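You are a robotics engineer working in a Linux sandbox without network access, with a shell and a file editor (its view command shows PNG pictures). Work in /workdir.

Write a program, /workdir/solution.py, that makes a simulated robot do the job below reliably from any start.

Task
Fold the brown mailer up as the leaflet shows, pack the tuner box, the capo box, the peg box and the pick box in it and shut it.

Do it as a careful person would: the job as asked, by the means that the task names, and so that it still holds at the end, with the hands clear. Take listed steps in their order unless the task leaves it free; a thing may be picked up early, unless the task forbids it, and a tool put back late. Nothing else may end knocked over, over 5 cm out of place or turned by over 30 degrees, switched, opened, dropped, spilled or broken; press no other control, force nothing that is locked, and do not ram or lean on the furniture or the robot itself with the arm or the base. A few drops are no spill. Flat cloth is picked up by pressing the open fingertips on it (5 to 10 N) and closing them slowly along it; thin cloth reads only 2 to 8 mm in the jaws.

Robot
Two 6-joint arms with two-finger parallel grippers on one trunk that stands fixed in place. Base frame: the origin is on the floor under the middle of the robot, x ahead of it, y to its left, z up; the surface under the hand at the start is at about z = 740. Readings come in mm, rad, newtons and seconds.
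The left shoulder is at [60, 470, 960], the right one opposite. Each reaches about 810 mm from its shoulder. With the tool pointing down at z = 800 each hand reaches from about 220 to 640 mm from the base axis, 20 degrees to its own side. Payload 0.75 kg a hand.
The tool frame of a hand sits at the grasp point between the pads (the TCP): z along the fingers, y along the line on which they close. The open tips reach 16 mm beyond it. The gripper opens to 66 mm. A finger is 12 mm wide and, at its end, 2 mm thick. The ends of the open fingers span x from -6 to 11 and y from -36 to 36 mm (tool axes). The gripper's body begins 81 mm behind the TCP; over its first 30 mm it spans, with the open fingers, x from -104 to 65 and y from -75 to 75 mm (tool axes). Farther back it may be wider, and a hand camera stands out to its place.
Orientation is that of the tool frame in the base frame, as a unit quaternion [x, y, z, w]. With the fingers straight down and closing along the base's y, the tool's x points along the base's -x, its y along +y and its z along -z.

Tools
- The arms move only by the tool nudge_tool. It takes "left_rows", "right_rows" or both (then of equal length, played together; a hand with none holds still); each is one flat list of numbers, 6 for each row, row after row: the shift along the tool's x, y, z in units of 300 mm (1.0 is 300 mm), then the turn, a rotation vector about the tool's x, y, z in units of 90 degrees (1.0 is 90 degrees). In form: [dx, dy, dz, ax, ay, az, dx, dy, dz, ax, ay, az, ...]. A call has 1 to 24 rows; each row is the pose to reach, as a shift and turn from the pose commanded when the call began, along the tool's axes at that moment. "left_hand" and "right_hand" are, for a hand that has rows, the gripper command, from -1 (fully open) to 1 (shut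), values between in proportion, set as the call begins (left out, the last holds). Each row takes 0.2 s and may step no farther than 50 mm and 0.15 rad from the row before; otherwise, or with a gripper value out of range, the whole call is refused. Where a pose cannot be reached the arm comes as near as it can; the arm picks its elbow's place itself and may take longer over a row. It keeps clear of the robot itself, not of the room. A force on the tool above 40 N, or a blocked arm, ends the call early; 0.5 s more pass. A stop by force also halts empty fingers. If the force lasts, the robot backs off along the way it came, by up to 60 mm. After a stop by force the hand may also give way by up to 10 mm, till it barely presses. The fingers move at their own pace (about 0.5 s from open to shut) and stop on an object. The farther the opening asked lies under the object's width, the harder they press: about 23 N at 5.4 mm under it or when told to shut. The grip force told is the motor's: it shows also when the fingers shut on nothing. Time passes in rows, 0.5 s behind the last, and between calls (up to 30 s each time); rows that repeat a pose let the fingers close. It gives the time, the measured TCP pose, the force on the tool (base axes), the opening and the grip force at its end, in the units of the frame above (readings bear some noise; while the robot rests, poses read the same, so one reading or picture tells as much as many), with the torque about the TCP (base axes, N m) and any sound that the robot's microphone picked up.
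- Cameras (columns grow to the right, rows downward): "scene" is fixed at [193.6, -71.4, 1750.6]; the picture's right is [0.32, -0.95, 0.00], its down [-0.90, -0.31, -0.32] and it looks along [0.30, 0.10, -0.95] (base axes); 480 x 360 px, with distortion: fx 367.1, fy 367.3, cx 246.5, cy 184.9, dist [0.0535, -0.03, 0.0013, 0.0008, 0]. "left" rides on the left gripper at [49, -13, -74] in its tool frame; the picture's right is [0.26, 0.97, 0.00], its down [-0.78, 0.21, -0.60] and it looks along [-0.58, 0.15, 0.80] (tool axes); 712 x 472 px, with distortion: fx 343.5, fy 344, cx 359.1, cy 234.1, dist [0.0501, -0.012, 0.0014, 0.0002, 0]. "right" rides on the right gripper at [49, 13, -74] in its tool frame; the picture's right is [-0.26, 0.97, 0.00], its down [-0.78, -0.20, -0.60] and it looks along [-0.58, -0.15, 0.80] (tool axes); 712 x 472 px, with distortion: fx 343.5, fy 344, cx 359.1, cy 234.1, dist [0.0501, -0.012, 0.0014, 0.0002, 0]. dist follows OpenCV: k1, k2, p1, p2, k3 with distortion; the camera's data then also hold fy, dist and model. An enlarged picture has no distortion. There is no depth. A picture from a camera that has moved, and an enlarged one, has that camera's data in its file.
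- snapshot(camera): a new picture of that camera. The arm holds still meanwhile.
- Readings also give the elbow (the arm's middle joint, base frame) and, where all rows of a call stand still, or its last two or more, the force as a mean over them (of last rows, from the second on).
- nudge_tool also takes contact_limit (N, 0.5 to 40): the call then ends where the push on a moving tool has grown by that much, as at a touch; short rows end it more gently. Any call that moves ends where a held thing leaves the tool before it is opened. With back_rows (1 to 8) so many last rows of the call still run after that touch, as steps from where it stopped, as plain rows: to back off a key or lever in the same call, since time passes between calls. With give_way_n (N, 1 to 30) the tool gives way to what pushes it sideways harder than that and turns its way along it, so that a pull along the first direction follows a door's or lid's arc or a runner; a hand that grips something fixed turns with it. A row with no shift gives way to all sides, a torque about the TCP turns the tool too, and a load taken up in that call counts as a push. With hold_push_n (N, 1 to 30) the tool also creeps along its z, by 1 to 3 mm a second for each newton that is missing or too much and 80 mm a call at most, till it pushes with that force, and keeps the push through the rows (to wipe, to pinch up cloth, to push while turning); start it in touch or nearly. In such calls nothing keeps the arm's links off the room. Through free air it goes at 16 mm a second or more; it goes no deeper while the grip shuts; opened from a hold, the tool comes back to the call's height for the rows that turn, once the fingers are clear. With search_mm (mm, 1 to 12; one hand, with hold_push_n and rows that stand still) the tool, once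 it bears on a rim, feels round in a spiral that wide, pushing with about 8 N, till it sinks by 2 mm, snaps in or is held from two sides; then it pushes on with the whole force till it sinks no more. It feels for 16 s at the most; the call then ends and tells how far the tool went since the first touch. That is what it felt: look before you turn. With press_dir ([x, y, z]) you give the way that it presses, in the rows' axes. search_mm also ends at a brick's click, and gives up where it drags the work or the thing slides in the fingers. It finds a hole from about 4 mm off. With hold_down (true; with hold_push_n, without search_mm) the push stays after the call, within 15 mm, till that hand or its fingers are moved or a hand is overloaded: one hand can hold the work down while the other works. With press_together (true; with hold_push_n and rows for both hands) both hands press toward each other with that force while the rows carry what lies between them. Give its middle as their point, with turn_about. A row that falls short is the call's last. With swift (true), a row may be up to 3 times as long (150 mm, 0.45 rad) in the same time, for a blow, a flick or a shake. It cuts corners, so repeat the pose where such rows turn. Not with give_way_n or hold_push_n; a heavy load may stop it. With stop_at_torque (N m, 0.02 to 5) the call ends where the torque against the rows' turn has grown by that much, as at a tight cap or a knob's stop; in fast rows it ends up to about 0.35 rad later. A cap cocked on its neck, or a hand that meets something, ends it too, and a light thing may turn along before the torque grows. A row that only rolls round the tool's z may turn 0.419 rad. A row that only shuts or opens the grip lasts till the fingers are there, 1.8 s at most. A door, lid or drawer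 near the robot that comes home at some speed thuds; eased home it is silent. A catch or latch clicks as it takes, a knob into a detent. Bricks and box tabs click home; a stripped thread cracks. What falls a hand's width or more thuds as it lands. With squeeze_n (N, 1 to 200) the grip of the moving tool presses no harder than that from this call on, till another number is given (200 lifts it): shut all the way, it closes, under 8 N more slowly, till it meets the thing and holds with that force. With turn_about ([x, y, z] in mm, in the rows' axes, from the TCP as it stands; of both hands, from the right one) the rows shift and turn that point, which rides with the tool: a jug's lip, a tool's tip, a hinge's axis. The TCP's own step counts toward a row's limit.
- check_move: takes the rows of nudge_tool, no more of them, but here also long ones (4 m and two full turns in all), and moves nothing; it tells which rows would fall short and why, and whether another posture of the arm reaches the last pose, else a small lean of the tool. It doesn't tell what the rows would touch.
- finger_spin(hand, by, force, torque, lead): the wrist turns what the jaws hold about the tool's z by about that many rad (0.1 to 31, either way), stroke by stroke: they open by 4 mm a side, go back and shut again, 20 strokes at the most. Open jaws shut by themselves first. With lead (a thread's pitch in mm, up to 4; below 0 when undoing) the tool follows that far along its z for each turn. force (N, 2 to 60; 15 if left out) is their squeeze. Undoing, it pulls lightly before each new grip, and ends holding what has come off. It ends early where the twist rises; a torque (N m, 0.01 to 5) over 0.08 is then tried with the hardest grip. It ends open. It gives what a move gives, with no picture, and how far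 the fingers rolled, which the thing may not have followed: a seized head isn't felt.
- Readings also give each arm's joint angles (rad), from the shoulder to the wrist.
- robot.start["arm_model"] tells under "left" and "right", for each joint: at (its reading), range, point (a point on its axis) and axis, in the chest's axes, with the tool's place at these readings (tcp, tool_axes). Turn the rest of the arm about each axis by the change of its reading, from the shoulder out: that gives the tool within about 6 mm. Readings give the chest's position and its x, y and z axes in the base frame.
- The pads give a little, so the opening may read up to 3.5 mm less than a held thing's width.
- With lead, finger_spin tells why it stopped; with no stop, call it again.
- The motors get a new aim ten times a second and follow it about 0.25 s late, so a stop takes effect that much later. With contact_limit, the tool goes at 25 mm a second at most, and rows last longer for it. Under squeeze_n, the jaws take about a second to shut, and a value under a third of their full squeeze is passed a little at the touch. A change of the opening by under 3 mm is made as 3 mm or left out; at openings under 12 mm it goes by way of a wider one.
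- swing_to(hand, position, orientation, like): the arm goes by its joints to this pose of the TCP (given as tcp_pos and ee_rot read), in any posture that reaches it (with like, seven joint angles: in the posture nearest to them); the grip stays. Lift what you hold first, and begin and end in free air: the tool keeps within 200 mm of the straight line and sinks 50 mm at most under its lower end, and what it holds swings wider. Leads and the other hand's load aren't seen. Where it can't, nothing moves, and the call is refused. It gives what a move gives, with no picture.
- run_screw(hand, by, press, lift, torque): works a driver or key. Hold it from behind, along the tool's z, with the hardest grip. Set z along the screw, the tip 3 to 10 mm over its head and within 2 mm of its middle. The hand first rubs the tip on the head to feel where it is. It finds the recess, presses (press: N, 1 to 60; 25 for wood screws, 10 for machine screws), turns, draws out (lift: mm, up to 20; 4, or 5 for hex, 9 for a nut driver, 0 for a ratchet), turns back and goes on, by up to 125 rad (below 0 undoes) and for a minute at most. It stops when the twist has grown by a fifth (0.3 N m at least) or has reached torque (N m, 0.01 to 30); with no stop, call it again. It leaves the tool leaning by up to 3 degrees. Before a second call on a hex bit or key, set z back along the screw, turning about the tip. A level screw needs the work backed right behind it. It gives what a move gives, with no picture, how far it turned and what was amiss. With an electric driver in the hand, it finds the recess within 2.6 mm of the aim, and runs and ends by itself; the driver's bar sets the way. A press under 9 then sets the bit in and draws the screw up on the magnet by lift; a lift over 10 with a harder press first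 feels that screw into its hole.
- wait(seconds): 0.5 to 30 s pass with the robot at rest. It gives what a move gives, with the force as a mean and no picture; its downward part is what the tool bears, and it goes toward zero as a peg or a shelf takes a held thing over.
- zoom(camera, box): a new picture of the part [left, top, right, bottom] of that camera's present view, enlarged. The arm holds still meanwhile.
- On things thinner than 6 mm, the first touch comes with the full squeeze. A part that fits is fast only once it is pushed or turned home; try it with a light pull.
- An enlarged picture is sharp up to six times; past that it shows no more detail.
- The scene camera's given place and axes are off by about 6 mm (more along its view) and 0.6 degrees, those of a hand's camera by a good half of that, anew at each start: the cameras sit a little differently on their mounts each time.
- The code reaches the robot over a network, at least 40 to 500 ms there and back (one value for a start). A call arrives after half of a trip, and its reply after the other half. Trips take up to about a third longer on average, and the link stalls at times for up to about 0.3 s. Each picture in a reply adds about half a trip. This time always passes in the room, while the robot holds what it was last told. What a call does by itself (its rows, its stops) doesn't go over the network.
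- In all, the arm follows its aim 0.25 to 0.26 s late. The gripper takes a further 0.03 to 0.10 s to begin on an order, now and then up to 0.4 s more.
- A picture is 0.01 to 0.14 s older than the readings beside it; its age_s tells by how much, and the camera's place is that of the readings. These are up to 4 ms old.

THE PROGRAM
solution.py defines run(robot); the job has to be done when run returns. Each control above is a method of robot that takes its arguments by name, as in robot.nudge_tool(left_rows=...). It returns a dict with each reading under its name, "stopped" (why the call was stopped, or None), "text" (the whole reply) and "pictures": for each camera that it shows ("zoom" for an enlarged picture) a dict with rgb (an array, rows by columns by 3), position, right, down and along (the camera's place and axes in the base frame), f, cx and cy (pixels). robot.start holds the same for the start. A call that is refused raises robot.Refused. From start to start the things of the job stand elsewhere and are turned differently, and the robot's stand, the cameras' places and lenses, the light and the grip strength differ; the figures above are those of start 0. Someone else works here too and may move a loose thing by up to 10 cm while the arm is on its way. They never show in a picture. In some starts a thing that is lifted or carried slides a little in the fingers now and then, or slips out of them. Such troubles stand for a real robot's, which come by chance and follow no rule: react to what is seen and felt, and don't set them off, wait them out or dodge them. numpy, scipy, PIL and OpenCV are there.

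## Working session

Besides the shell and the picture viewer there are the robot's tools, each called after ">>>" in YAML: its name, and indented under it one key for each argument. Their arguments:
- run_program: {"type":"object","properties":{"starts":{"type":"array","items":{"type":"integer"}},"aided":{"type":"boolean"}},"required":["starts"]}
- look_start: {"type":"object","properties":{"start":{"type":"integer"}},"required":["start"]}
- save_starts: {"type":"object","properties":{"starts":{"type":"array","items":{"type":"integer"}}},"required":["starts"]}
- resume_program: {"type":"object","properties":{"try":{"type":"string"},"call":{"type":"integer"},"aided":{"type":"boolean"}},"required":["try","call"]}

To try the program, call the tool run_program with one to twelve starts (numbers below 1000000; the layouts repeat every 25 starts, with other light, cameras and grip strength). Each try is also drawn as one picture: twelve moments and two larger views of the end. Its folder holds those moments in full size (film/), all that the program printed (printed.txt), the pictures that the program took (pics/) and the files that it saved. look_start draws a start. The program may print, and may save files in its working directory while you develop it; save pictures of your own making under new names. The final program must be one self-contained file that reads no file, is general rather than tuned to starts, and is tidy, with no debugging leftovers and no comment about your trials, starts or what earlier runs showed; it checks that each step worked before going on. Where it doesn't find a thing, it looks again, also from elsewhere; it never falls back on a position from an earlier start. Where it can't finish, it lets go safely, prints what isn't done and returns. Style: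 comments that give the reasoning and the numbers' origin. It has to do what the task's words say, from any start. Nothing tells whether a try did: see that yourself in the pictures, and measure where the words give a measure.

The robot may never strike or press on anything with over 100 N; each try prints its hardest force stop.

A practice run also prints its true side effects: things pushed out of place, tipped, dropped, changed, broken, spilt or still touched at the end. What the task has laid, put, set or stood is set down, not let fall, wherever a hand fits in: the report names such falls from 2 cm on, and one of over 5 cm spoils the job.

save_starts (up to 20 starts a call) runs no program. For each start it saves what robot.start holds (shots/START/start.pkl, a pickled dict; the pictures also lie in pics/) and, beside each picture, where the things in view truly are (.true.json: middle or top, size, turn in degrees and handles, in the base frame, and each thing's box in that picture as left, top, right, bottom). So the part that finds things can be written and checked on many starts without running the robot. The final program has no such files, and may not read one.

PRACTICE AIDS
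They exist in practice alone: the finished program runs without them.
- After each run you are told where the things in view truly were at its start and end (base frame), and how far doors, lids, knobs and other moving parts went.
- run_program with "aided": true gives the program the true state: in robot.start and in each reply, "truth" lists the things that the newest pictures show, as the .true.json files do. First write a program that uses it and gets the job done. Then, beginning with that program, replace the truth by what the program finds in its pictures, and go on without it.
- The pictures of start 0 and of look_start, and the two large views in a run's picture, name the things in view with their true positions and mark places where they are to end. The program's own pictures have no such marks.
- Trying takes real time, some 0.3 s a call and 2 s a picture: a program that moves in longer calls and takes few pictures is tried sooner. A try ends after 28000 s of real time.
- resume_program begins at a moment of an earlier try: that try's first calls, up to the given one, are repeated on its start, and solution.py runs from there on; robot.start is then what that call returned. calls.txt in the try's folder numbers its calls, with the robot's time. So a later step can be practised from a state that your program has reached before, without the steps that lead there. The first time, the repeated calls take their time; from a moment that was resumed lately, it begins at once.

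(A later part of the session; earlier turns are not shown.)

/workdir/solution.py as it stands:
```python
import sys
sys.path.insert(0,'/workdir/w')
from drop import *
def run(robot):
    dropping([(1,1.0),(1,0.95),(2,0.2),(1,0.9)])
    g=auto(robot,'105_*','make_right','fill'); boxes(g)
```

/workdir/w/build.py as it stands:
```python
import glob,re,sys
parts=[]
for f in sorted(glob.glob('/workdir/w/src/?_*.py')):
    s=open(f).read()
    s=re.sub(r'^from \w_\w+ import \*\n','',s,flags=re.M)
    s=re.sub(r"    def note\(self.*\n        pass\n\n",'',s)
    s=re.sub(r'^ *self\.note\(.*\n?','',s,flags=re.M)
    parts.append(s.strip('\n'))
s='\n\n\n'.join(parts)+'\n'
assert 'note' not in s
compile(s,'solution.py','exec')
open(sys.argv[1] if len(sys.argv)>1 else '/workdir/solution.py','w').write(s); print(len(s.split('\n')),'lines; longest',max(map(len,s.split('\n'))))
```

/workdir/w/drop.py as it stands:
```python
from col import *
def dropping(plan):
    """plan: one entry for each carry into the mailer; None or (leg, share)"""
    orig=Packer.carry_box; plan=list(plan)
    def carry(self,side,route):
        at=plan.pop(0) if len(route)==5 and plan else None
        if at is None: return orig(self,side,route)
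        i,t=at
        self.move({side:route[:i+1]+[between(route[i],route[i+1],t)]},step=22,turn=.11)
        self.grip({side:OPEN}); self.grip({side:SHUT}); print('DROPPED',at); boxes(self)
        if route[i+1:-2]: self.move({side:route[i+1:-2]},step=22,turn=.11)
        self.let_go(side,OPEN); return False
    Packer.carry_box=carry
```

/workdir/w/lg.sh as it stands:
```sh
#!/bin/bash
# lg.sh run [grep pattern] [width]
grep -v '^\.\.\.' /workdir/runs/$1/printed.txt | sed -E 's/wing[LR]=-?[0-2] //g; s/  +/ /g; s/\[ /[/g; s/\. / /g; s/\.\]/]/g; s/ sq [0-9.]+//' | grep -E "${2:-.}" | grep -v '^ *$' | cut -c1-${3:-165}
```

>>> resume_program:
  try: "105_start46"
  call: 352
  aided: true

```text
start 46: the program ran to its end; ended at 1268 s after 101 calls; force stops 0; side effects: starter tuner was dropped, not set down; starter capo was dropped, not set down; starter pegs was dropped, not set down; starter picks was dropped, not set down; tuner box was let fall 8 cm into its place; capo box was let fall 6 cm into its place; picture: runs/108_start46/film.png
truly, at the start (base frame, mm): brown mailer middle [330.0, 50.0, 741.0], turned -79.0 degrees; tuner box middle [402.0, 321.0, 750.0], turned -89.0 degrees; brown mailer inside top [334.0, 51.0, 743.0], turned -79.0 degrees; capo box middle [598.0, 339.0, 749.0], turned -102.0 degrees; peg box middle [623.0, -234.0, 750.0], turned -65.0 degrees; pick box middle [461.0, -251.0, 749.0], turned -104.0 degrees; brown mailer right outer wall middle [353.0, -70.0, 741.0], turned to -0.0 degrees (shut 90.0, open 0.0); brown mailer right wall top middle [359.0, -101.0, 741.0], turned to 0.0 degrees (shut 90.0, open 0.0); brown mailer right inner wall middle [364.0, -132.0, 741.0], turned to 0.0 degrees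 (shut 90.0, open 0.0); brown mailer right front ear middle [270.0, -77.0, 741.0], turned to -0.0 degrees (shut 90.0, open 0.0); brown mailer right back ear middle [432.0, -47.0, 741.0], turned to 0.0 degrees (shut 90.0, open 0.0); brown mailer front wall middle [248.0, 35.0, 741.0], turned to 0.0 degrees (shut 90.0, open 0.0); brown mailer left back ear middle [390.0, 178.0, 741.0], turned to 0.0 degrees (shut 90.0, open 0.0); brown mailer back wall middle [413.0, 66.0, 741.0], turned to -0.0 degrees (shut 90.0, open 0.0); brown mailer left lid wing middle [476.0, 182.0, 741.0], turned to 0.0 degrees (shut 90.0, open 0.0); brown mailer left inner wall middle [296.0, 232.0, 741.0], turned to 0.0 degrees (shut 90.0, open 0.0)
truly, at the end (base frame, mm): brown mailer middle [393.0, 1.0, 741.0], turned -91.0 degrees; tuner box middle [372.0, 38.0, 753.0], turned -91.0 degrees; brown mailer inside top [397.0, 1.0, 743.0], turned -91.0 degrees; capo box middle [422.0, 42.0, 752.0], turned -102.0 degrees; peg box middle [411.0, -28.0, 753.0], turned -90.0 degrees; pick box middle [377.0, -37.0, 752.0], turned -89.0 degrees; brown mailer left lid wing middle [451.0, 103.0, 853.0], turned to 1.1 degrees (shut 90.0, open 0.0); brown mailer right lid wing middle [448.0, -103.0, 853.0], turned to -0.9 degrees (shut 90.0, open 0.0); brown mailer left wall top middle [394.0, 91.0, 798.0], turned to 93.3 degrees (shut 90.0, open 0.0); brown mailer right wall top middle [391.0, -89.0, 798.0], turned to 92.8 degrees (shut 90.0, open 0.0); brown mailer left front ear middle [363.0, 92.0, 769.0], turned to 89.5 degrees (shut 90.0, open 0.0); brown mailer left outer wall middle [395.0, 95.0, 770.0], turned to 89.5 degrees (shut 90.0, open 0.0); brown mailer right outer wall middle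 [391.0, -92.0, 770.0], turned to 89.5 degrees (shut 90.0, open 0.0); brown mailer left inner wall middle [394.0, 88.0, 770.0], turned to 85.9 degrees (shut 90.0, open 0.0); brown mailer right inner wall middle [391.0, -85.0, 770.0], turned to 86.5 degrees (shut 90.0, open 0.0); brown mailer tuck flap middle [450.0, 0.0, 931.0], turned to 0.2 degrees (shut 90.0, open 0.0)
truly, parts that move: brown mailer right outer wall turns from 90 (shut) to 0 (open) degrees: -0 at the start, -0 to 89.5 on the way, 89.5 at the end; brown mailer right wall top turns from 90 (shut) to 0 (open) degrees: 0 at the start, 0 to 92.8 on the way, 92.8 at the end; brown mailer right inner wall turns from 90 (shut) to 0 (open) degrees: 0 at the start, 0 to 86.5 on the way, 86.5 at the end; brown mailer right front ear turns from 90 (shut) to 0 (open) degrees: -0 at the start, -0 to 89.5 on the way, 89.5 at the end; brown mailer right back ear turns from 90 (shut) to 0 (open) degrees: 0 at the start, 0 to 89.5 on the way, 89.5 at the end; brown mailer front wall turns from 90 (shut) to 0 (open) degrees: 0 at the start, 0 to 89.4 on the way, 89.4 at the end; brown mailer left back ear turns from 90 (shut) to 0 (open) degrees: 0 at the start, 0 to 89.5 on the way, 89.5 at the end; brown mailer back wall turns from 90 (shut) to 0 (open) degrees: -0 at the start, -0 to 89.4 on the way, 89.4 at the end
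1.2  1.2] F [2. 1. 0.] w 57.0 sq 21.1 bEL=90 fEL=90 inL=86 inR=86 outL=90 outR=90 topL=93 topR=93 wingL=1 @393,1,-1
DROPPED (1, 0.9)
   boxes tun [372.  38. 753.] uvz[-21.6  36.6  13. ] yaw-1 tilt0 | cap [422.  42. 752.] uvz[28.3 41.5 12. ] yaw-12 tilt0 | peg [411. -28. 753.] uvz[ 18.5 -28.7  13. ] yaw0 tilt0 | pic [377. -37. 752.] uvz[-15.3 -38.3  12. ] yaw1 tilt0 back=89 bEL=90 front=89 fEL=90 inL=86 outL=90 topL=93 wingL=1 @393,1,-1
== mark fill call 452
## fill 252s bEL=90 fEL=90 inL=86 inR=86 outL=90 outR=90 topL=93 topR=93 wingL=1 @393,1,-1



                                                                                                                                                                                                                                                                                                                                                                                                                                                                                                                                                                                                                                                                                                                                                                                                                                                                                                                                                                                                                                                                                                                                                                                                                                                                                                                                                                                                                                                                                                                                                            
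fill@452
back=89 bEL=90 bER=90 flap=0 front=89 fEL=90 fER=90 inL=86 inR=86 lid=0 outL=90 outR=90 topL=93 topR=93 wingL=1 wingR=-1
   boxes tun [372.  38. 753.] uvz[-21.6  36.6  13. ] yaw-1 tilt0 | cap [422.  42. 752.] uvz[28.3 41.5 12. ] yaw-12 tilt0 | peg [411. -28. 753.] uvz[ 18.5 -28.7  13. ] yaw0 tilt0 | pic [377. -37. 752.] uvz[-15.3 -38.3  12. ] yaw1 tilt0 bEL=90 fEL=90 inL=86 inR=86 outL=90 outR=90 topL=93 topR=93 wingL=1 @393,1,-1
```

```bash
cd /workdir/w; ./lg.sh 108_start46 'boxes|sees|put|XX|Trouble|DROP|down|gripped' 600 | sed -E 's/ (back|bE[LR]|fE[LR]|front|in[LR]|out[LR]|top[LR])=-?[0-9]+//g; s/\[[^]]*\] uvz//g; /sees|put/s/ [lr] tip.*//' | cut -c1-170
```

```text
355 sees capo box [498.4 402.6 749 ] -0
356 down l tip [103.5 400.1 7 ] lag [1 -0.5 1 ] F [1 0 -0] w 65.6 @391,2,-1
357 gripped l tip [103.5 400.1 7.1] lag [1 -0.5 0.9] F [-1 -1 0] w 51.0 @391,2,-1
DROPPED (1, 1.0)
 boxes tun [1 401.1 10 ] yaw-1 tilt0 | cap [21.7 19.4 12 ] yaw0 tilt0 | peg [115.2 -409.1 10 ] yaw0 tilt0 | pic [13.2 -409.8 9 ] yaw0 tilt0 @391,2,-1
372 sees capo box [412.3 21.1 752 ] -0
373 down l tip [21.8 18.2 11.4] lag [-0.6 -0.7 -0.4] F [-2 3 0] w 59.7 @391,2,-1
374 gripped l tip [21.9 18 11.7] lag [-0.7 -0.5 -0.7] F [-2 2 0] w 51.0 @391,2,-1
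379 put capo box at [23.3 17.1 12 ]
388 sees peg box [498.1 -406.5 750 ] 0
389 down r tip [109.3 -409.8 9.8] lag [0.8 0.2 0.2] F [1 -1 1] w 65.6 @393,1,-1
390 gripped r tip [110.5 -409.5 10.5] lag [-0.4 -0.1 -0.5] F [1 -0 -0] w 57.0 @393,1,-1
DROPPED (1, 0.95)
 boxes tun [-1 402 10] yaw-1 tilt0 | cap [28.3 41.5 12 ] yaw-12 tilt0 | peg [18.5 -28.7 13 ] yaw-1 tilt0 | pic [11.1 -408.9 9 ] yaw0 tilt0 @393,1,-1
406 sees pick box [398.1 -405.5 749 ] -0
407 down r tip [9.7 -410.5 7.7] lag [0.4 1.2 0.3] F [-0 -1 0] w 65.6 @393,1,-1
408 gripped r tip [9.9 -410.3 7.8] lag [0.2 1 0.2] F [0 -0 0] w 50.2 @393,1,-1
DROPPED (2, 0.2)
 boxes tun [-1 402 10] yaw-1 tilt0 | cap [28.3 41.5 12 ] yaw-12 tilt0 | peg [18.5 -28.7 13 ] yaw-1 tilt0 | pic [-21.7 -18.4 12 ] yaw0 tilt0 @393,1,-1
422 sees pick box [370.4 -14.9 752 ] -0
423 down r tip [-20.6 -20 11.3] lag [0.2 1.2 -0.3] F [-4 -7 0] w 59.9 @393,1,-1
424 gripped r tip [-20.4 -19.6 11.6] lag [-0 0.8 -0.6] F [-4 -6 -0] w 50.2 @393,1,-1
429 put pick box at [-15.6 -18.7 12 ]
438 sees tuner box [397.4 402.9 750 ] 0
439 down l tip [1.3 399.7 8.5] lag [2.3 -0.7 1.5] F [1 -0 -1] w 65.9 @393,1,-1
440 gripped l tip [2.6 400.3 8.8] lag [0.9 -1.2 1.2] F [2 1 0] w 57.0 @393,1,-1
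DROPPED (1, 0.9)
 boxes tun [-21.6 36.6 13 ] yaw-1 tilt0 | cap [28.3 41.5 12 ] yaw-12 tilt0 | peg [18.5 -28.7 13 ] yaw0 tilt0 | pic [-15.3 -38.3 12 ] yaw1 tilt0 @393,1,-1
 boxes tun [-21.6 36.6 13 ] yaw-1 tilt0 | cap [28.3 41.5 12 ] yaw-12 tilt0 | peg [18.5 -28.7 13 ] yaw0 tilt0 | pic [-15.3 -38.3 12 ] yaw1 tilt0 @393,1,-1
```

```bash
cd /workdir/w; cp -r src bak/109; python build.py; cp /workdir/solution.py bak/sol109.py; grep -nEi 'trial|start [0-9]|run [0-9]|earlier|debug|truth|open\(|pickle|TODO' /workdir/solution.py
```

```text
2143 lines; longest 120
```

>>> run_program:
  starts: [55,59,61,63,66,67,68,69,70,65,74,73]

```text
start 55: the program ran to its end; ended at 1266 s after 478 calls; force stops 0; side effects: none; picture: runs/109_start55/film.png
truly, at the start (base frame, mm): brown mailer middle [339.0, 17.0, 741.0], turned -106.0 degrees; tuner box middle [325.0, 284.0, 750.0], turned -77.0 degrees; brown mailer inside top [342.0, 16.0, 743.0], turned -106.0 degrees; capo box middle [405.0, 312.0, 749.0], turned -125.0 degrees; peg box middle [497.0, -269.0, 750.0], turned -112.0 degrees; pick box middle [374.0, -226.0, 749.0], turned -68.0 degrees; brown mailer left inner wall middle [391.0, 194.0, 741.0], turned to 0.0 degrees (shut 90.0, open 0.0); brown mailer left wall top middle [382.0, 164.0, 741.0], turned to 0.0 degrees (shut 90.0, open 0.0); brown mailer left outer wall middle [373.0, 134.0, 741.0], turned to -0.0 degrees (shut 90.0, open 0.0); brown mailer left front ear middle [292.0, 150.0, 741.0], turned to -0.0 degrees (shut 90.0, open 0.0); brown mailer left back ear middle [450.0, 103.0, 741.0], turned to 0.0 degrees (shut 90.0, open 0.0); brown mailer front wall middle [258.0, 41.0, 741.0], turned to 0.0 degrees (shut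 90.0, open 0.0); brown mailer left lid wing middle [528.0, 68.0, 741.0], turned to 0.0 degrees (shut 90.0, open 0.0); brown mailer right outer wall middle [304.0, -100.0, 741.0], turned to -0.0 degrees (shut 90.0, open 0.0); brown mailer back wall middle [419.0, -7.0, 741.0], turned to -0.0 degrees (shut 90.0, open 0.0); brown mailer right front ear middle [227.0, -69.0, 741.0], turned to -0.0 degrees (shut 90.0, open 0.0)
truly, at the end (base frame, mm): brown mailer middle [456.0, -18.0, 741.0], turned -95.0 degrees; brown mailer right wall top middle [448.0, -107.0, 798.0], turned to 93.2 degrees (shut 90.0, open 0.0); brown mailer right front ear middle [417.0, -104.0, 769.0], turned to 89.5 degrees (shut 90.0, open 0.0); brown mailer right outer wall middle [448.0, -111.0, 770.0], turned to 89.5 degrees (shut 90.0, open 0.0); brown mailer right inner wall middle [448.0, -104.0, 770.0], turned to 86.1 degrees (shut 90.0, open 0.0); brown mailer right lid wing middle [449.0, -100.0, 775.0], turned to 88.9 degrees (shut 90.0, open 0.0); brown mailer left wall top middle [464.0, 72.0, 799.0], turned to 90.1 degrees (shut 90.0, open 0.0); brown mailer left front ear middle [433.0, 75.0, 769.0], turned to 89.5 degrees (shut 90.0, open 0.0); brown mailer left outer wall middle [465.0, 76.0, 770.0], turned to 89.5 degrees (shut 90.0, open 0.0); brown mailer left inner wall middle [464.0, 68.0, 770.0], turned to 89.2 degrees (shut 90.0, open 0.0); brown mailer left lid wing middle [464.0, 64.0, 775.0], turned to 88.9 degrees (shut 90.0, open 0.0)
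truly, parts that move: brown mailer left inner wall turns from 90 (shut) to 0 (open) degrees: 0 at the start, -0.1 to 108.2 on the way, 89.2 at the end; brown mailer left wall top turns from 90 (shut) to 0 (open) degrees: 0 at the start, -0.9 to 91.8 on the way, 90.1 at the end; brown mailer left outer wall turns from 90 (shut) to 0 (open) degrees: -0 at the start, -0.1 to 90.7 on the way, 89.5 at the end; brown mailer left front ear turns from 90 (shut) to 0 (open) degrees: -0 at the start, -27.9 to 150.4 on the way, 89.5 at the end; brown mailer left back ear turns from 90 (shut) to 0 (open) degrees: 0 at the start, -9 to 146.2 on the way, 89.5 at the end; brown mailer front wall turns from 90 (shut) to 0 (open) degrees: 0 at the start, 0 to 146.8 on the way, 89.1 at the end; brown mailer left lid wing turns from 90 (shut) to 0 (open) degrees: 0 at the start, -0.8 to 90.6 on the way, 88.9 at the end; brown mailer right outer wall turns from 90 (shut) to 0 (open) degrees: -0 at the start, -0.1 to 90.4 on the way, 89.5 at the end
The mailer is folded, packed and shut.

start 59: the program ran to its end; ended at 1435 s after 481 calls; force stops 0; side effects: none; picture: runs/109_start59/film.png
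truly, at the start (base frame, mm): brown mailer middle [333.0, 53.0, 741.0], turned -71.0 degrees; tuner box middle [425.0, 302.0, 750.0], turned -100.0 degrees; brown mailer inside top [337.0, 54.0, 743.0], turned -71.0 degrees; capo box middle [651.0, 290.0, 749.0], turned -103.0 degrees; peg box middle [523.0, -220.0, 750.0], turned -90.0 degrees; pick box middle [569.0, -300.0, 749.0], turned -111.0 degrees; brown mailer left back ear middle [373.0, 188.0, 741.0], turned to 0.0 degrees (shut 90.0, open 0.0); brown mailer back wall middle [412.0, 81.0, 741.0], turned to -0.0 degrees (shut 90.0, open 0.0); brown mailer left outer wall middle [293.0, 168.0, 741.0], turned to -0.0 degrees (shut 90.0, open 0.0); brown mailer left lid wing middle [457.0, 205.0, 741.0], turned to 0.0 degrees (shut 90.0, open 0.0); brown mailer left wall top middle [282.0, 198.0, 741.0], turned to 0.0 degrees (shut 90.0, open 0.0); brown mailer lid middle [490.0, 108.0, 741.0], turned to -0.0 degrees (shut 90.0, open 0.0); brown mailer left inner wall middle [272.0, 228.0, 741.0], turned to 0.0 degrees (shut 90.0, open 0.0); brown mailer right wall top middle [384.0, -92.0, 741.0], turned to 0.0 degrees (shut 90.0, open 0.0); brown mailer right outer wall middle [373.0, -62.0, 741.0], turned to -0.0 degrees (shut 90.0, open 0.0); brown mailer left front ear middle [217.0, 134.0, 741.0], turned to -0.0 degrees (shut 90.0, open 0.0)
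truly, at the end (base frame, mm): brown mailer middle [448.0, -7.0, 741.0], turned -95.0 degrees; brown mailer right wall top middle [439.0, -96.0, 798.0], turned to 93.5 degrees (shut 90.0, open 0.0); brown mailer right front ear middle [408.0, -93.0, 769.0], turned to 89.5 degrees (shut 90.0, open 0.0); brown mailer right outer wall middle [439.0, -100.0, 770.0], turned to 89.5 degrees (shut 90.0, open 0.0); brown mailer right inner wall middle [440.0, -93.0, 770.0], turned to 85.8 degrees (shut 90.0, open 0.0); brown mailer right lid wing middle [440.0, -89.0, 775.0], turned to 88.9 degrees (shut 90.0, open 0.0); brown mailer left wall top middle [456.0, 83.0, 798.0], turned to 92.3 degrees (shut 90.0, open 0.0); brown mailer left front ear middle [425.0, 86.0, 769.0], turned to 89.5 degrees (shut 90.0, open 0.0); brown mailer left outer wall middle [457.0, 87.0, 770.0], turned to 89.5 degrees (shut 90.0, open 0.0); brown mailer left inner wall middle [456.0, 80.0, 770.0], turned to 87.0 degrees (shut 90.0, open 0.0); brown mailer left lid wing middle [456.0, 75.0, 775.0], turned to 88.9 degrees (shut 90.0, open 0.0)
truly, parts that move: brown mailer left back ear turns from 90 (shut) to 0 (open) degrees: 0 at the start, -11.1 to 145.6 on the way, 89.5 at the end; brown mailer back wall turns from 90 (shut) to 0 (open) degrees: -0 at the start, -0.1 to 146.7 on the way, 91.2 at the end; brown mailer left outer wall turns from 90 (shut) to 0 (open) degrees: -0 at the start, -0.1 to 90.6 on the way, 89.5 at the end; brown mailer left lid wing turns from 90 (shut) to 0 (open) degrees: 0 at the start, -0.8 to 89.5 on the way, 88.9 at the end; brown mailer left wall top turns from 90 (shut) to 0 (open) degrees: 0 at the start, -1.1 to 94.1 on the way, 92.3 at the end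; brown mailer lid turns from 90 (shut) to 0 (open) degrees: -0 at the start, -7.4 to 91.2 on the way, 91.2 at the end; brown mailer left inner wall turns from 90 (shut) to 0 (open) degrees: 0 at the start, -0.1 to 109.2 on the way, 87 at the end; brown mailer right wall top turns from 90 (shut) to 0 (open) degrees: 0 at the start, -0.9 to 99 on the way, 93.5 at the end
The mailer is folded, packed and shut.

start 61: the program ran to its end; ended at 1251 s after 475 calls; force stops 0; side effects: none; picture: runs/109_start61/film.png
truly, at the start (base frame, mm): brown mailer middle [344.0, 24.0, 741.0], turned -85.0 degrees; tuner box middle [346.0, 296.0, 750.0], turned -64.0 degrees; brown mailer inside top [348.0, 24.0, 743.0], turned -85.0 degrees; capo box middle [518.0, 284.0, 749.0], turned -75.0 degrees; peg box middle [488.0, -219.0, 750.0], turned -52.0 degrees; pick box middle [460.0, -330.0, 749.0], turned -125.0 degrees; brown mailer right outer wall middle [355.0, -98.0, 741.0], turned to -0.0 degrees (shut 90.0, open 0.0); brown mailer right wall top middle [358.0, -129.0, 741.0], turned to 0.0 degrees (shut 90.0, open 0.0); brown mailer right inner wall middle [360.0, -160.0, 741.0], turned to 0.0 degrees (shut 90.0, open 0.0); brown mailer right front ear middle [272.0, -97.0, 741.0], turned to -0.0 degrees (shut 90.0, open 0.0); brown mailer right back ear middle [437.0, -83.0, 741.0], turned to 0.0 degrees (shut 90.0, open 0.0); brown mailer front wall middle [261.0, 17.0, 741.0], turned to 0.0 degrees (shut 90.0, open 0.0); brown mailer back wall middle [428.0, 31.0, 741.0], turned to -0.0 degrees (shut 90.0, open 0.0); brown mailer right lid wing middle [520.0, -64.0, 741.0], turned to 0.0 degrees (shut 90.0, open 0.0); brown mailer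 lid middle [510.0, 38.0, 741.0], turned to -0.0 degrees (shut 90.0, open 0.0); brown mailer left front ear middle [252.0, 131.0, 741.0], turned to -0.0 degrees (shut 90.0, open 0.0)
truly, at the end (base frame, mm): brown mailer middle [457.0, -18.0, 741.0], turned -95.0 degrees; brown mailer right wall top middle [449.0, -107.0, 798.0], turned to 93.4 degrees (shut 90.0, open 0.0); brown mailer right front ear middle [417.0, -104.0, 769.0], turned to 89.5 degrees (shut 90.0, open 0.0); brown mailer right outer wall middle [448.0, -111.0, 770.0], turned to 89.5 degrees (shut 90.0, open 0.0); brown mailer right inner wall middle [449.0, -104.0, 770.0], turned to 85.9 degrees (shut 90.0, open 0.0); brown mailer right lid wing middle [450.0, -100.0, 775.0], turned to 88.9 degrees (shut 90.0, open 0.0); brown mailer left wall top middle [465.0, 72.0, 798.0], turned to 93.2 degrees (shut 90.0, open 0.0); brown mailer left front ear middle [434.0, 75.0, 769.0], turned to 89.5 degrees (shut 90.0, open 0.0); brown mailer left outer wall middle [465.0, 76.0, 770.0], turned to 89.5 degrees (shut 90.0, open 0.0); brown mailer left inner wall middle [465.0, 68.0, 770.0], turned to 86.1 degrees (shut 90.0, open 0.0); brown mailer left lid wing middle [465.0, 64.0, 775.0], turned to 88.9 degrees (shut 90.0, open 0.0)
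truly, parts that move: brown mailer right outer wall turns from 90 (shut) to 0 (open) degrees: -0 at the start, -0.1 to 90.4 on the way, 89.5 at the end; brown mailer right wall top turns from 90 (shut) to 0 (open) degrees: 0 at the start, -0.7 to 99 on the way, 93.4 at the end; brown mailer right inner wall turns from 90 (shut) to 0 (open) degrees: 0 at the start, -0.1 to 103.1 on the way, 85.9 at the end; brown mailer right front ear turns from 90 (shut) to 0 (open) degrees: -0 at the start, -40.1 to 149.4 on the way, 89.5 at the end; brown mailer right back ear turns from 90 (shut) to 0 (open) degrees: 0 at the start, -23.6 to 144.4 on the way, 89.5 at the end; brown mailer front wall turns from 90 (shut) to 0 (open) degrees: 0 at the start, 0 to 149.7 on the way, 89.3 at the end; brown mailer back wall turns from 90 (shut) to 0 (open) degrees: -0 at the start, -0.1 to 146.3 on the way, 91 at the end; brown mailer right lid wing turns from 90 (shut) to 0 (open) degrees: 0 at the start, -5.8 to 91.6 on the way, 88.9 at the end
The mailer is folded, packed and shut.

start 63: the program ran to its end; ended at 1340 s after 467 calls; force stops 0; side effects: none; picture: runs/109_start63/film.png
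truly, at the start (base frame, mm): brown mailer middle [349.0, 72.0, 741.0], turned -98.0 degrees; tuner box middle [466.0, 321.0, 750.0], turned -76.0 degrees; brown mailer inside top [353.0, 71.0, 743.0], turned -98.0 degrees; capo box middle [536.0, 229.0, 749.0], turned -85.0 degrees; peg box middle [554.0, -221.0, 750.0], turned -62.0 degrees; pick box middle [413.0, -309.0, 749.0], turned -82.0 degrees; brown mailer right wall top middle [327.0, -80.0, 741.0], turned to 0.0 degrees (shut 90.0, open 0.0); brown mailer right inner wall middle [323.0, -111.0, 741.0], turned to 0.0 degrees (shut 90.0, open 0.0); brown mailer right outer wall middle [332.0, -49.0, 741.0], turned to -0.0 degrees (shut 90.0, open 0.0); brown mailer right back ear middle [414.0, -53.0, 741.0], turned to 0.0 degrees (shut 90.0, open 0.0); brown mailer right front ear middle [251.0, -29.0, 741.0], turned to -0.0 degrees (shut 90.0, open 0.0); brown mailer left wall top middle [371.0, 224.0, 741.0], turned to 0.0 degrees (shut 90.0, open 0.0); brown mailer left inner wall middle [375.0, 255.0, 741.0], turned to 0.0 degrees (shut 90.0, open 0.0); brown mailer left outer wall middle [366.0, 193.0, 741.0], turned to -0.0 degrees (shut 90.0, open 0.0); brown mailer right lid wing middle [500.0, -54.0, 741.0], turned to 0.0 degrees (shut 90.0, open 0.0); brown mailer left front ear middle [284.0, 197.0, 741.0], turned to -0.0 degrees (shut 90.0, open 0.0)
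truly, at the end (base frame, mm): brown mailer middle [461.0, -14.0, 741.0], turned -97.0 degrees; brown mailer right wall top middle [450.0, -103.0, 798.0], turned to 93.4 degrees (shut 90.0, open 0.0); brown mailer right front ear middle [419.0, -99.0, 769.0], turned to 89.5 degrees (shut 90.0, open 0.0); brown mailer right outer wall middle [450.0, -107.0, 770.0], turned to 89.5 degrees (shut 90.0, open 0.0); brown mailer right inner wall middle [450.0, -100.0, 770.0], turned to 85.9 degrees (shut 90.0, open 0.0); brown mailer right lid wing middle [452.0, -96.0, 775.0], turned to 88.9 degrees (shut 90.0, open 0.0); brown mailer left wall top middle [473.0, 76.0, 799.0], turned to 87.9 degrees (shut 90.0, open 0.0); brown mailer left front ear middle [442.0, 80.0, 769.0], turned to 89.5 degrees (shut 90.0, open 0.0); brown mailer left outer wall middle [473.0, 79.0, 770.0], turned to 89.5 degrees (shut 90.0, open 0.0); brown mailer left inner wall middle [472.0, 72.0, 771.0], turned to 91.4 degrees (shut 90.0, open 0.0); brown mailer left lid wing middle [473.0, 68.0, 775.0], turned to 88.9 degrees (shut 90.0, open 0.0)
truly, parts that move: brown mailer right wall top turns from 90 (shut) to 0 (open) degrees: 0 at the start, -0.4 to 98.3 on the way, 93.4 at the end; brown mailer right inner wall turns from 90 (shut) to 0 (open) degrees: 0 at the start, -0.1 to 106.9 on the way, 85.9 at the end; brown mailer right outer wall turns from 90 (shut) to 0 (open) degrees: -0 at the start, -0.2 to 90.4 on the way, 89.5 at the end; brown mailer right back ear turns from 90 (shut) to 0 (open) degrees: 0 at the start, -24.7 to 147.5 on the way, 89.5 at the end; brown mailer right front ear turns from 90 (shut) to 0 (open) degrees: -0 at the start, -22.7 to 149.7 on the way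, 89.5 at the end; brown mailer left wall top turns from 90 (shut) to 0 (open) degrees: 0 at the start, -0.4 to 89.1 on the way, 87.9 at the end; brown mailer left inner wall turns from 90 (shut) to 0 (open) degrees: 0 at the start, 0 to 109.4 on the way, 91.4 at the end; brown mailer left outer wall turns from 90 (shut) to 0 (open) degrees: -0 at the start, -0.2 to 90.5 on the way, 89.5 at the end
The mailer is folded, packed and shut.

start 66: the program ran to its end; ended at 1316 s after 495 calls; force stops 0; side effects: none; picture: runs/109_start66/film.png
truly, at the start (base frame, mm): brown mailer middle [322.0, 95.0, 741.0], turned -101.0 degrees; tuner box middle [548.0, 300.0, 750.0], turned -76.0 degrees; brown mailer inside top [326.0, 94.0, 743.0], turned -101.0 degrees; capo box middle [480.0, 255.0, 749.0], turned -61.0 degrees; peg box middle [644.0, -201.0, 750.0], turned -66.0 degrees; pick box middle [425.0, -171.0, 749.0], turned -105.0 degrees; brown mailer left outer wall middle [346.0, 214.0, 741.0], turned to -0.0 degrees (shut 90.0, open 0.0); brown mailer left back ear middle [425.0, 191.0, 741.0], turned to 0.0 degrees (shut 90.0, open 0.0); brown mailer left wall top middle [352.0, 246.0, 741.0], turned to 0.0 degrees (shut 90.0, open 0.0); brown mailer left inner wall middle [358.0, 276.0, 741.0], turned to 0.0 degrees (shut 90.0, open 0.0); brown mailer left front ear middle [263.0, 223.0, 741.0], turned to -0.0 degrees (shut 90.0, open 0.0); brown mailer back wall middle [405.0, 78.0, 741.0], turned to -0.0 degrees (shut 90.0, open 0.0); brown mailer left lid wing middle [506.0, 163.0, 741.0], turned to 0.0 degrees (shut 90.0, open 0.0); brown mailer front wall middle [240.0, 111.0, 741.0], turned to 0.0 degrees (shut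 90.0, open 0.0); brown mailer right wall top middle [292.0, -56.0, 741.0], turned to 0.0 degrees (shut 90.0, open 0.0); brown mailer lid middle [485.0, 62.0, 741.0], turned to -0.0 degrees (shut 90.0, open 0.0)
truly, at the end (base frame, mm): brown mailer middle [451.0, -16.0, 741.0], turned -95.0 degrees; brown mailer right wall top middle [443.0, -105.0, 798.0], turned to 93.2 degrees (shut 90.0, open 0.0); brown mailer right outer wall middle [442.0, -109.0, 770.0], turned to 89.5 degrees (shut 90.0, open 0.0); brown mailer right inner wall middle [443.0, -102.0, 770.0], turned to 86.1 degrees (shut 90.0, open 0.0); brown mailer right lid wing middle [444.0, -98.0, 775.0], turned to 88.9 degrees (shut 90.0, open 0.0); brown mailer left wall top middle [459.0, 74.0, 799.0], turned to 89.8 degrees (shut 90.0, open 0.0); brown mailer left front ear middle [428.0, 77.0, 769.0], turned to 89.5 degrees (shut 90.0, open 0.0); brown mailer left outer wall middle [460.0, 77.0, 770.0], turned to 89.5 degrees (shut 90.0, open 0.0); brown mailer left inner wall middle [459.0, 70.0, 771.0], turned to 89.5 degrees (shut 90.0, open 0.0); brown mailer left lid wing middle [459.0, 66.0, 775.0], turned to 88.9 degrees (shut 90.0, open 0.0)
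truly, parts that move: brown mailer left outer wall turns from 90 (shut) to 0 (open) degrees: -0 at the start, -0.1 to 90.4 on the way, 89.5 at the end; brown mailer left back ear turns from 90 (shut) to 0 (open) degrees: 0 at the start, -10 to 145.2 on the way, 89.5 at the end; brown mailer left wall top turns from 90 (shut) to 0 (open) degrees: 0 at the start, -2.9 to 91.5 on the way, 89.8 at the end; brown mailer left inner wall turns from 90 (shut) to 0 (open) degrees: 0 at the start, -0.1 to 106.5 on the way, 89.5 at the end; brown mailer left front ear turns from 90 (shut) to 0 (open) degrees: -0 at the start, -33.7 to 149.6 on the way, 89.5 at the end; brown mailer back wall turns from 90 (shut) to 0 (open) degrees: -0 at the start, -0.1 to 146.2 on the way, 91.3 at the end; brown mailer left lid wing turns from 90 (shut) to 0 (open) degrees: 0 at the start, 0 to 90.4 on the way, 88.9 at the end; brown mailer front wall turns from 90 (shut) to 0 (open) degrees: 0 at the start, 0 to 148.2 on the way, 89.1 at the end
Trouble: the inner wall slipped from the fingers
The mailer is folded, packed and shut.

start 67: the program ran to its end; ended at 1403 s after 499 calls; force stops 0; side effects: none; picture: runs/109_start67/film.png
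truly, at the start (base frame, mm): brown mailer middle [342.0, 0.0, 741.0], turned -77.0 degrees; tuner box middle [411.0, 323.0, 750.0], turned -53.0 degrees; brown mailer inside top [346.0, 1.0, 743.0], turned -77.0 degrees; capo box middle [539.0, 193.0, 749.0], turned -61.0 degrees; peg box middle [636.0, -310.0, 750.0], turned -118.0 degrees; pick box middle [568.0, -296.0, 749.0], turned -87.0 degrees; brown mailer left outer wall middle [313.0, 119.0, 741.0], turned to -0.0 degrees (shut 90.0, open 0.0); brown mailer left wall top middle [306.0, 150.0, 741.0], turned to 0.0 degrees (shut 90.0, open 0.0); brown mailer right front ear middle [288.0, -130.0, 741.0], turned to -0.0 degrees (shut 90.0, open 0.0); brown mailer right outer wall middle [370.0, -119.0, 741.0], turned to -0.0 degrees (shut 90.0, open 0.0); brown mailer left back ear middle [395.0, 131.0, 741.0], turned to 0.0 degrees (shut 90.0, open 0.0); brown mailer right wall top middle [377.0, -150.0, 741.0], turned to 0.0 degrees (shut 90.0, open 0.0); brown mailer left inner wall middle [299.0, 180.0, 741.0], turned to 0.0 degrees (shut 90.0, open 0.0); brown mailer right inner wall middle [385.0, -180.0, 741.0], turned to 0.0 degrees (shut 90.0, open 0.0); brown mailer left front ear middle [235.0, 92.0, 741.0], turned to -0.0 degrees (shut 90.0, open 0.0); brown mailer back wall middle [424.0, 20.0, 741.0], turned to -0.0 degrees (shut 90.0, open 0.0)
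truly, at the end (base frame, mm): brown mailer middle [453.0, -14.0, 741.0], turned -95.0 degrees; brown mailer right wall top middle [446.0, -104.0, 798.0], turned to 93.2 degrees (shut 90.0, open 0.0); brown mailer right front ear middle [414.0, -101.0, 769.0], turned to 89.5 degrees (shut 90.0, open 0.0); brown mailer right outer wall middle [445.0, -107.0, 770.0], turned to 89.5 degrees (shut 90.0, open 0.0); brown mailer right inner wall middle [446.0, -100.0, 770.0], turned to 86.0 degrees (shut 90.0, open 0.0); brown mailer right lid wing middle [447.0, -96.0, 775.0], turned to 88.9 degrees (shut 90.0, open 0.0); brown mailer left wall top middle [460.0, 76.0, 798.0], turned to 92.5 degrees (shut 90.0, open 0.0); brown mailer left outer wall middle [461.0, 80.0, 770.0], turned to 89.5 degrees (shut 90.0, open 0.0); brown mailer left inner wall middle [460.0, 72.0, 770.0], turned to 86.8 degrees (shut 90.0, open 0.0); brown mailer left lid wing middle [460.0, 68.0, 775.0], turned to 88.9 degrees (shut 90.0, open 0.0)
truly, parts that move: brown mailer left outer wall turns from 90 (shut) to 0 (open) degrees: -0 at the start, -0.1 to 90.8 on the way, 89.5 at the end; brown mailer left wall top turns from 90 (shut) to 0 (open) degrees: 0 at the start, -0.9 to 94.1 on the way, 92.5 at the end; brown mailer right front ear turns from 90 (shut) to 0 (open) degrees: -0 at the start, -28.3 to 148.8 on the way, 89.5 at the end; brown mailer right outer wall turns from 90 (shut) to 0 (open) degrees: -0 at the start, -0.1 to 90.4 on the way, 89.5 at the end; brown mailer left back ear turns from 90 (shut) to 0 (open) degrees: 0 at the start, -9.8 to 147.3 on the way, 89.5 at the end; brown mailer right wall top turns from 90 (shut) to 0 (open) degrees: 0 at the start, -0.8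 to 98.5 on the way, 93.2 at the end; brown mailer left inner wall turns from 90 (shut) to 0 (open) degrees: 0 at the start, 0 to 106.9 on the way, 86.8 at the end; brown mailer right inner wall turns from 90 (shut) to 0 (open) degrees: 0 at the start, -0.1 to 108.8 on the way, 86 at the end
The mailer is folded, packed and shut.

start 68: the program ran to its end; ended at 1456 s after 487 calls; force stops 0; side effects: none; picture: runs/109_start68/film.png
truly, at the start (base frame, mm): brown mailer middle [335.0, 63.0, 741.0], turned -85.0 degrees; tuner box middle [410.0, 318.0, 750.0], turned -73.0 degrees; brown mailer inside top [339.0, 63.0, 743.0], turned -85.0 degrees; capo box middle [514.0, 324.0, 749.0], turned -103.0 degrees; peg box middle [667.0, -270.0, 750.0], turned -94.0 degrees; pick box middle [432.0, -187.0, 749.0], turned -87.0 degrees; brown mailer right inner wall middle [352.0, -121.0, 741.0], turned to 0.0 degrees (shut 90.0, open 0.0); brown mailer right wall top middle [349.0, -90.0, 741.0], turned to 0.0 degrees (shut 90.0, open 0.0); brown mailer right outer wall middle [346.0, -58.0, 741.0], turned to -0.0 degrees (shut 90.0, open 0.0); brown mailer left outer wall middle [323.0, 184.0, 741.0], turned to -0.0 degrees (shut 90.0, open 0.0); brown mailer left wall top middle [320.0, 216.0, 741.0], turned to 0.0 degrees (shut 90.0, open 0.0); brown mailer right front ear middle [263.0, -59.0, 741.0], turned to -0.0 degrees (shut 90.0, open 0.0); brown mailer left front ear middle [241.0, 169.0, 741.0], turned to -0.0 degrees (shut 90.0, open 0.0); brown mailer left inner wall middle [317.0, 247.0, 741.0], turned to 0.0 degrees (shut 90.0, open 0.0); brown mailer left back ear middle [406.0, 185.0, 741.0], turned to 0.0 degrees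 (shut 90.0, open 0.0); brown mailer right back ear middle [428.0, -43.0, 741.0], turned to 0.0 degrees (shut 90.0, open 0.0)
truly, at the end (base frame, mm): brown mailer middle [454.0, -17.0, 741.0], turned -96.0 degrees; brown mailer right wall top middle [444.0, -107.0, 798.0], turned to 93.0 degrees (shut 90.0, open 0.0); brown mailer right front ear middle [413.0, -104.0, 769.0], turned to 89.5 degrees (shut 90.0, open 0.0); brown mailer right outer wall middle [443.0, -110.0, 770.0], turned to 89.5 degrees (shut 90.0, open 0.0); brown mailer right inner wall middle [444.0, -103.0, 770.0], turned to 86.3 degrees (shut 90.0, open 0.0); brown mailer right lid wing middle [445.0, -99.0, 775.0], turned to 88.8 degrees (shut 90.0, open 0.0); brown mailer left wall top middle [463.0, 72.0, 798.0], turned to 93.0 degrees (shut 90.0, open 0.0); brown mailer left outer wall middle [464.0, 76.0, 770.0], turned to 89.5 degrees (shut 90.0, open 0.0); brown mailer left inner wall middle [463.0, 68.0, 770.0], turned to 86.3 degrees (shut 90.0, open 0.0); brown mailer left lid wing middle [463.0, 64.0, 775.0], turned to 88.9 degrees (shut 90.0, open 0.0)
truly, parts that move: brown mailer right inner wall turns from 90 (shut) to 0 (open) degrees: 0 at the start, -0.1 to 107.2 on the way, 86.3 at the end; brown mailer right wall top turns from 90 (shut) to 0 (open) degrees: 0 at the start, -0.7 to 99.1 on the way, 93 at the end; brown mailer right outer wall turns from 90 (shut) to 0 (open) degrees: -0 at the start, -0.1 to 90.4 on the way, 89.5 at the end; brown mailer left outer wall turns from 90 (shut) to 0 (open) degrees: -0 at the start, -0.1 to 90.6 on the way, 89.5 at the end; brown mailer left wall top turns from 90 (shut) to 0 (open) degrees: 0 at the start, -1 to 95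 on the way, 93 at the end; brown mailer right front ear turns from 90 (shut) to 0 (open) degrees: -0 at the start, -30.4 to 149.6 on the way, 89.5 at the end; brown mailer left front ear turns from 90 (shut) to 0 (open) degrees: -0 at the start, -30.4 to 149.3 on the way, 89.5 at the end; brown mailer left inner wall turns from 90 (shut) to 0 (open) degrees: 0 at the start, -0.1 to 109.1 on the way, 86.3 at the end
The mailer is folded, packed and shut.

start 69: the program ran to its end; ended at 1244 s after 467 calls; force stops 0; side effects: none; picture: runs/109_start69/film.png
truly, at the start (base frame, mm): brown mailer middle [316.0, 9.0, 741.0], turned -107.0 degrees; tuner box middle [514.0, 287.0, 750.0], turned -89.0 degrees; brown mailer inside top [320.0, 8.0, 743.0], turned -107.0 degrees; capo box middle [692.0, 242.0, 749.0], turned -107.0 degrees; peg box middle [521.0, -232.0, 750.0], turned -109.0 degrees; pick box middle [442.0, -276.0, 749.0], turned -98.0 degrees; brown mailer right outer wall middle [281.0, -108.0, 741.0], turned to -0.0 degrees (shut 90.0, open 0.0); brown mailer right wall top middle [272.0, -138.0, 741.0], turned to 0.0 degrees (shut 90.0, open 0.0); brown mailer right front ear middle [204.0, -77.0, 741.0], turned to -0.0 degrees (shut 90.0, open 0.0); brown mailer right inner wall middle [262.0, -168.0, 741.0], turned to 0.0 degrees (shut 90.0, open 0.0); brown mailer left wall top middle [360.0, 156.0, 741.0], turned to 0.0 degrees (shut 90.0, open 0.0); brown mailer left front ear middle [270.0, 142.0, 741.0], turned to -0.0 degrees (shut 90.0, open 0.0); brown mailer left inner wall middle [369.0, 186.0, 741.0], turned to 0.0 degrees (shut 90.0, open 0.0); brown mailer left outer wall middle [351.0, 126.0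, 741.0], turned to -0.0 degrees (shut 90.0, open 0.0); brown mailer right back ear middle [362.0, -124.0, 741.0], turned to 0.0 degrees (shut 90.0, open 0.0); brown mailer front wall middle [236.0, 33.0, 741.0], turned to 0.0 degrees (shut 90.0, open 0.0)
truly, at the end (base frame, mm): brown mailer middle [458.0, -24.0, 741.0], turned -95.0 degrees; brown mailer right wall top middle [449.0, -113.0, 798.0], turned to 92.6 degrees (shut 90.0, open 0.0); brown mailer right front ear middle [418.0, -110.0, 769.0], turned to 89.5 degrees (shut 90.0, open 0.0); brown mailer right outer wall middle [449.0, -117.0, 770.0], turned to 89.5 degrees (shut 90.0, open 0.0); brown mailer right inner wall middle [450.0, -110.0, 770.0], turned to 86.7 degrees (shut 90.0, open 0.0); brown mailer right lid wing middle [451.0, -106.0, 775.0], turned to 88.9 degrees (shut 90.0, open 0.0); brown mailer left wall top middle [466.0, 66.0, 799.0], turned to 90.0 degrees (shut 90.0, open 0.0); brown mailer left front ear middle [435.0, 69.0, 769.0], turned to 89.5 degrees (shut 90.0, open 0.0); brown mailer left outer wall middle [466.0, 70.0, 770.0], turned to 89.5 degrees (shut 90.0, open 0.0); brown mailer left inner wall middle [466.0, 62.0, 771.0], turned to 89.3 degrees (shut 90.0, open 0.0); brown mailer left lid wing middle [466.0, 58.0, 775.0], turned to 88.9 degrees (shut 90.0, open 0.0)
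truly, parts that move: brown mailer right outer wall turns from 90 (shut) to 0 (open) degrees: -0 at the start, -0.2 to 90.4 on the way, 89.5 at the end; brown mailer right wall top turns from 90 (shut) to 0 (open) degrees: 0 at the start, -0.9 to 98.3 on the way, 92.6 at the end; brown mailer right front ear turns from 90 (shut) to 0 (open) degrees: -0 at the start, -27.9 to 147.8 on the way, 89.5 at the end; brown mailer right inner wall turns from 90 (shut) to 0 (open) degrees: 0 at the start, -0.1 to 102.6 on the way, 86.7 at the end; brown mailer left wall top turns from 90 (shut) to 0 (open) degrees: 0 at the start, -1 to 91.7 on the way, 90 at the end; brown mailer left front ear turns from 90 (shut) to 0 (open) degrees: -0 at the start, -27.9 to 149.4 on the way, 89.5 at the end; brown mailer left inner wall turns from 90 (shut) to 0 (open) degrees: 0 at the start, -0.1 to 107.7 on the way, 89.3 at the end; brown mailer left outer wall turns from 90 (shut) to 0 (open) degrees: -0 at the start, -0.1 to 90.6 on the way, 89.5 at the end
The mailer is folded, packed and shut.

start 70: the program ran to its end; ended at 1364 s after 524 calls; force stops 0; side effects: none; picture: runs/109_start70/film.png
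truly, at the start (base frame, mm): brown mailer middle [335.0, 66.0, 741.0], turned -116.0 degrees; tuner box middle [407.0, 323.0, 750.0], turned -110.0 degrees; brown mailer inside top [339.0, 65.0, 743.0], turned -116.0 degrees; capo box middle [648.0, 216.0, 749.0], turned -114.0 degrees; peg box middle [597.0, -263.0, 750.0], turned -108.0 degrees; pick box middle [460.0, -197.0, 749.0], turned -100.0 degrees; brown mailer left wall top middle [402.0, 205.0, 741.0], turned to 0.0 degrees (shut 90.0, open 0.0); brown mailer left inner wall middle [415.0, 233.0, 741.0], turned to 0.0 degrees (shut 90.0, open 0.0); brown mailer left front ear middle [310.0, 205.0, 741.0], turned to -0.0 degrees (shut 90.0, open 0.0); brown mailer left outer wall middle [388.0, 176.0, 741.0], turned to -0.0 degrees (shut 90.0, open 0.0); brown mailer right wall top middle [268.0, -72.0, 741.0], turned to 0.0 degrees (shut 90.0, open 0.0); brown mailer right inner wall middle [255.0, -100.0, 741.0], turned to 0.0 degrees (shut 90.0, open 0.0); brown mailer right outer wall middle [282.0, -43.0, 741.0], turned to -0.0 degrees (shut 90.0, open 0.0); brown mailer right back ear middle [360.0, -72.0, 741.0], turned to 0.0 degrees (shut 90.0, open 0.0); brown mailer right front ear middle [211.0, -1.0, 741.0], turned to -0.0 degrees (shut 90.0, open 0.0); brown mailer left back ear middle [459.0, 134.0, 741.0], turned to 0.0 degrees (shut 90.0, open 0.0)
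truly, at the end (base frame, mm): brown mailer middle [465.0, -23.0, 741.0], turned -96.0 degrees; brown mailer right wall top middle [455.0, -113.0, 798.0], turned to 93.0 degrees (shut 90.0, open 0.0); brown mailer right front ear middle [424.0, -109.0, 769.0], turned to 89.5 degrees (shut 90.0, open 0.0); brown mailer right outer wall middle [455.0, -116.0, 770.0], turned to 89.5 degrees (shut 90.0, open 0.0); brown mailer right inner wall middle [456.0, -109.0, 770.0], turned to 86.3 degrees (shut 90.0, open 0.0); brown mailer right lid wing middle [457.0, -105.0, 775.0], turned to 88.9 degrees (shut 90.0, open 0.0); brown mailer left wall top middle [474.0, 67.0, 799.0], turned to 87.9 degrees (shut 90.0, open 0.0); brown mailer left front ear middle [442.0, 70.0, 769.0], turned to 89.5 degrees (shut 90.0, open 0.0); brown mailer left outer wall middle [474.0, 70.0, 770.0], turned to 89.5 degrees (shut 90.0, open 0.0); brown mailer left inner wall middle [473.0, 63.0, 771.0], turned to 91.3 degrees (shut 90.0, open 0.0); brown mailer left lid wing middle [474.0, 59.0, 775.0], turned to 88.9 degrees (shut 90.0, open 0.0)
truly, parts that move: brown mailer left wall top turns from 90 (shut) to 0 (open) degrees: 0 at the start, -0.9 to 89.3 on the way, 87.9 at the end; brown mailer left inner wall turns from 90 (shut) to 0 (open) degrees: 0 at the start, 0 to 107.1 on the way, 91.3 at the end; brown mailer left front ear turns from 90 (shut) to 0 (open) degrees: -0 at the start, -25.3 to 148 on the way, 89.5 at the end; brown mailer left outer wall turns from 90 (shut) to 0 (open) degrees: -0 at the start, -0.2 to 90.7 on the way, 89.5 at the end; brown mailer right wall top turns from 90 (shut) to 0 (open) degrees: 0 at the start, -0.4 to 98.3 on the way, 93 at the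 end; brown mailer right inner wall turns from 90 (shut) to 0 (open) degrees: 0 at the start, 0 to 102.8 on the way, 86.3 at the end; brown mailer right outer wall turns from 90 (shut) to 0 (open) degrees: -0 at the start, -0.4 to 90.4 on the way, 89.5 at the end; brown mailer right back ear turns from 90 (shut) to 0 (open) degrees: 0 at the start, -23.8 to 146.4 on the way, 89.5 at the end
Trouble: an ear on the left is not folded in
The mailer is folded, packed and shut.

start 65: the program ran to its end; ended at 1265 s after 482 calls; force stops 0; side effects: none; picture: runs/109_start65/film.png
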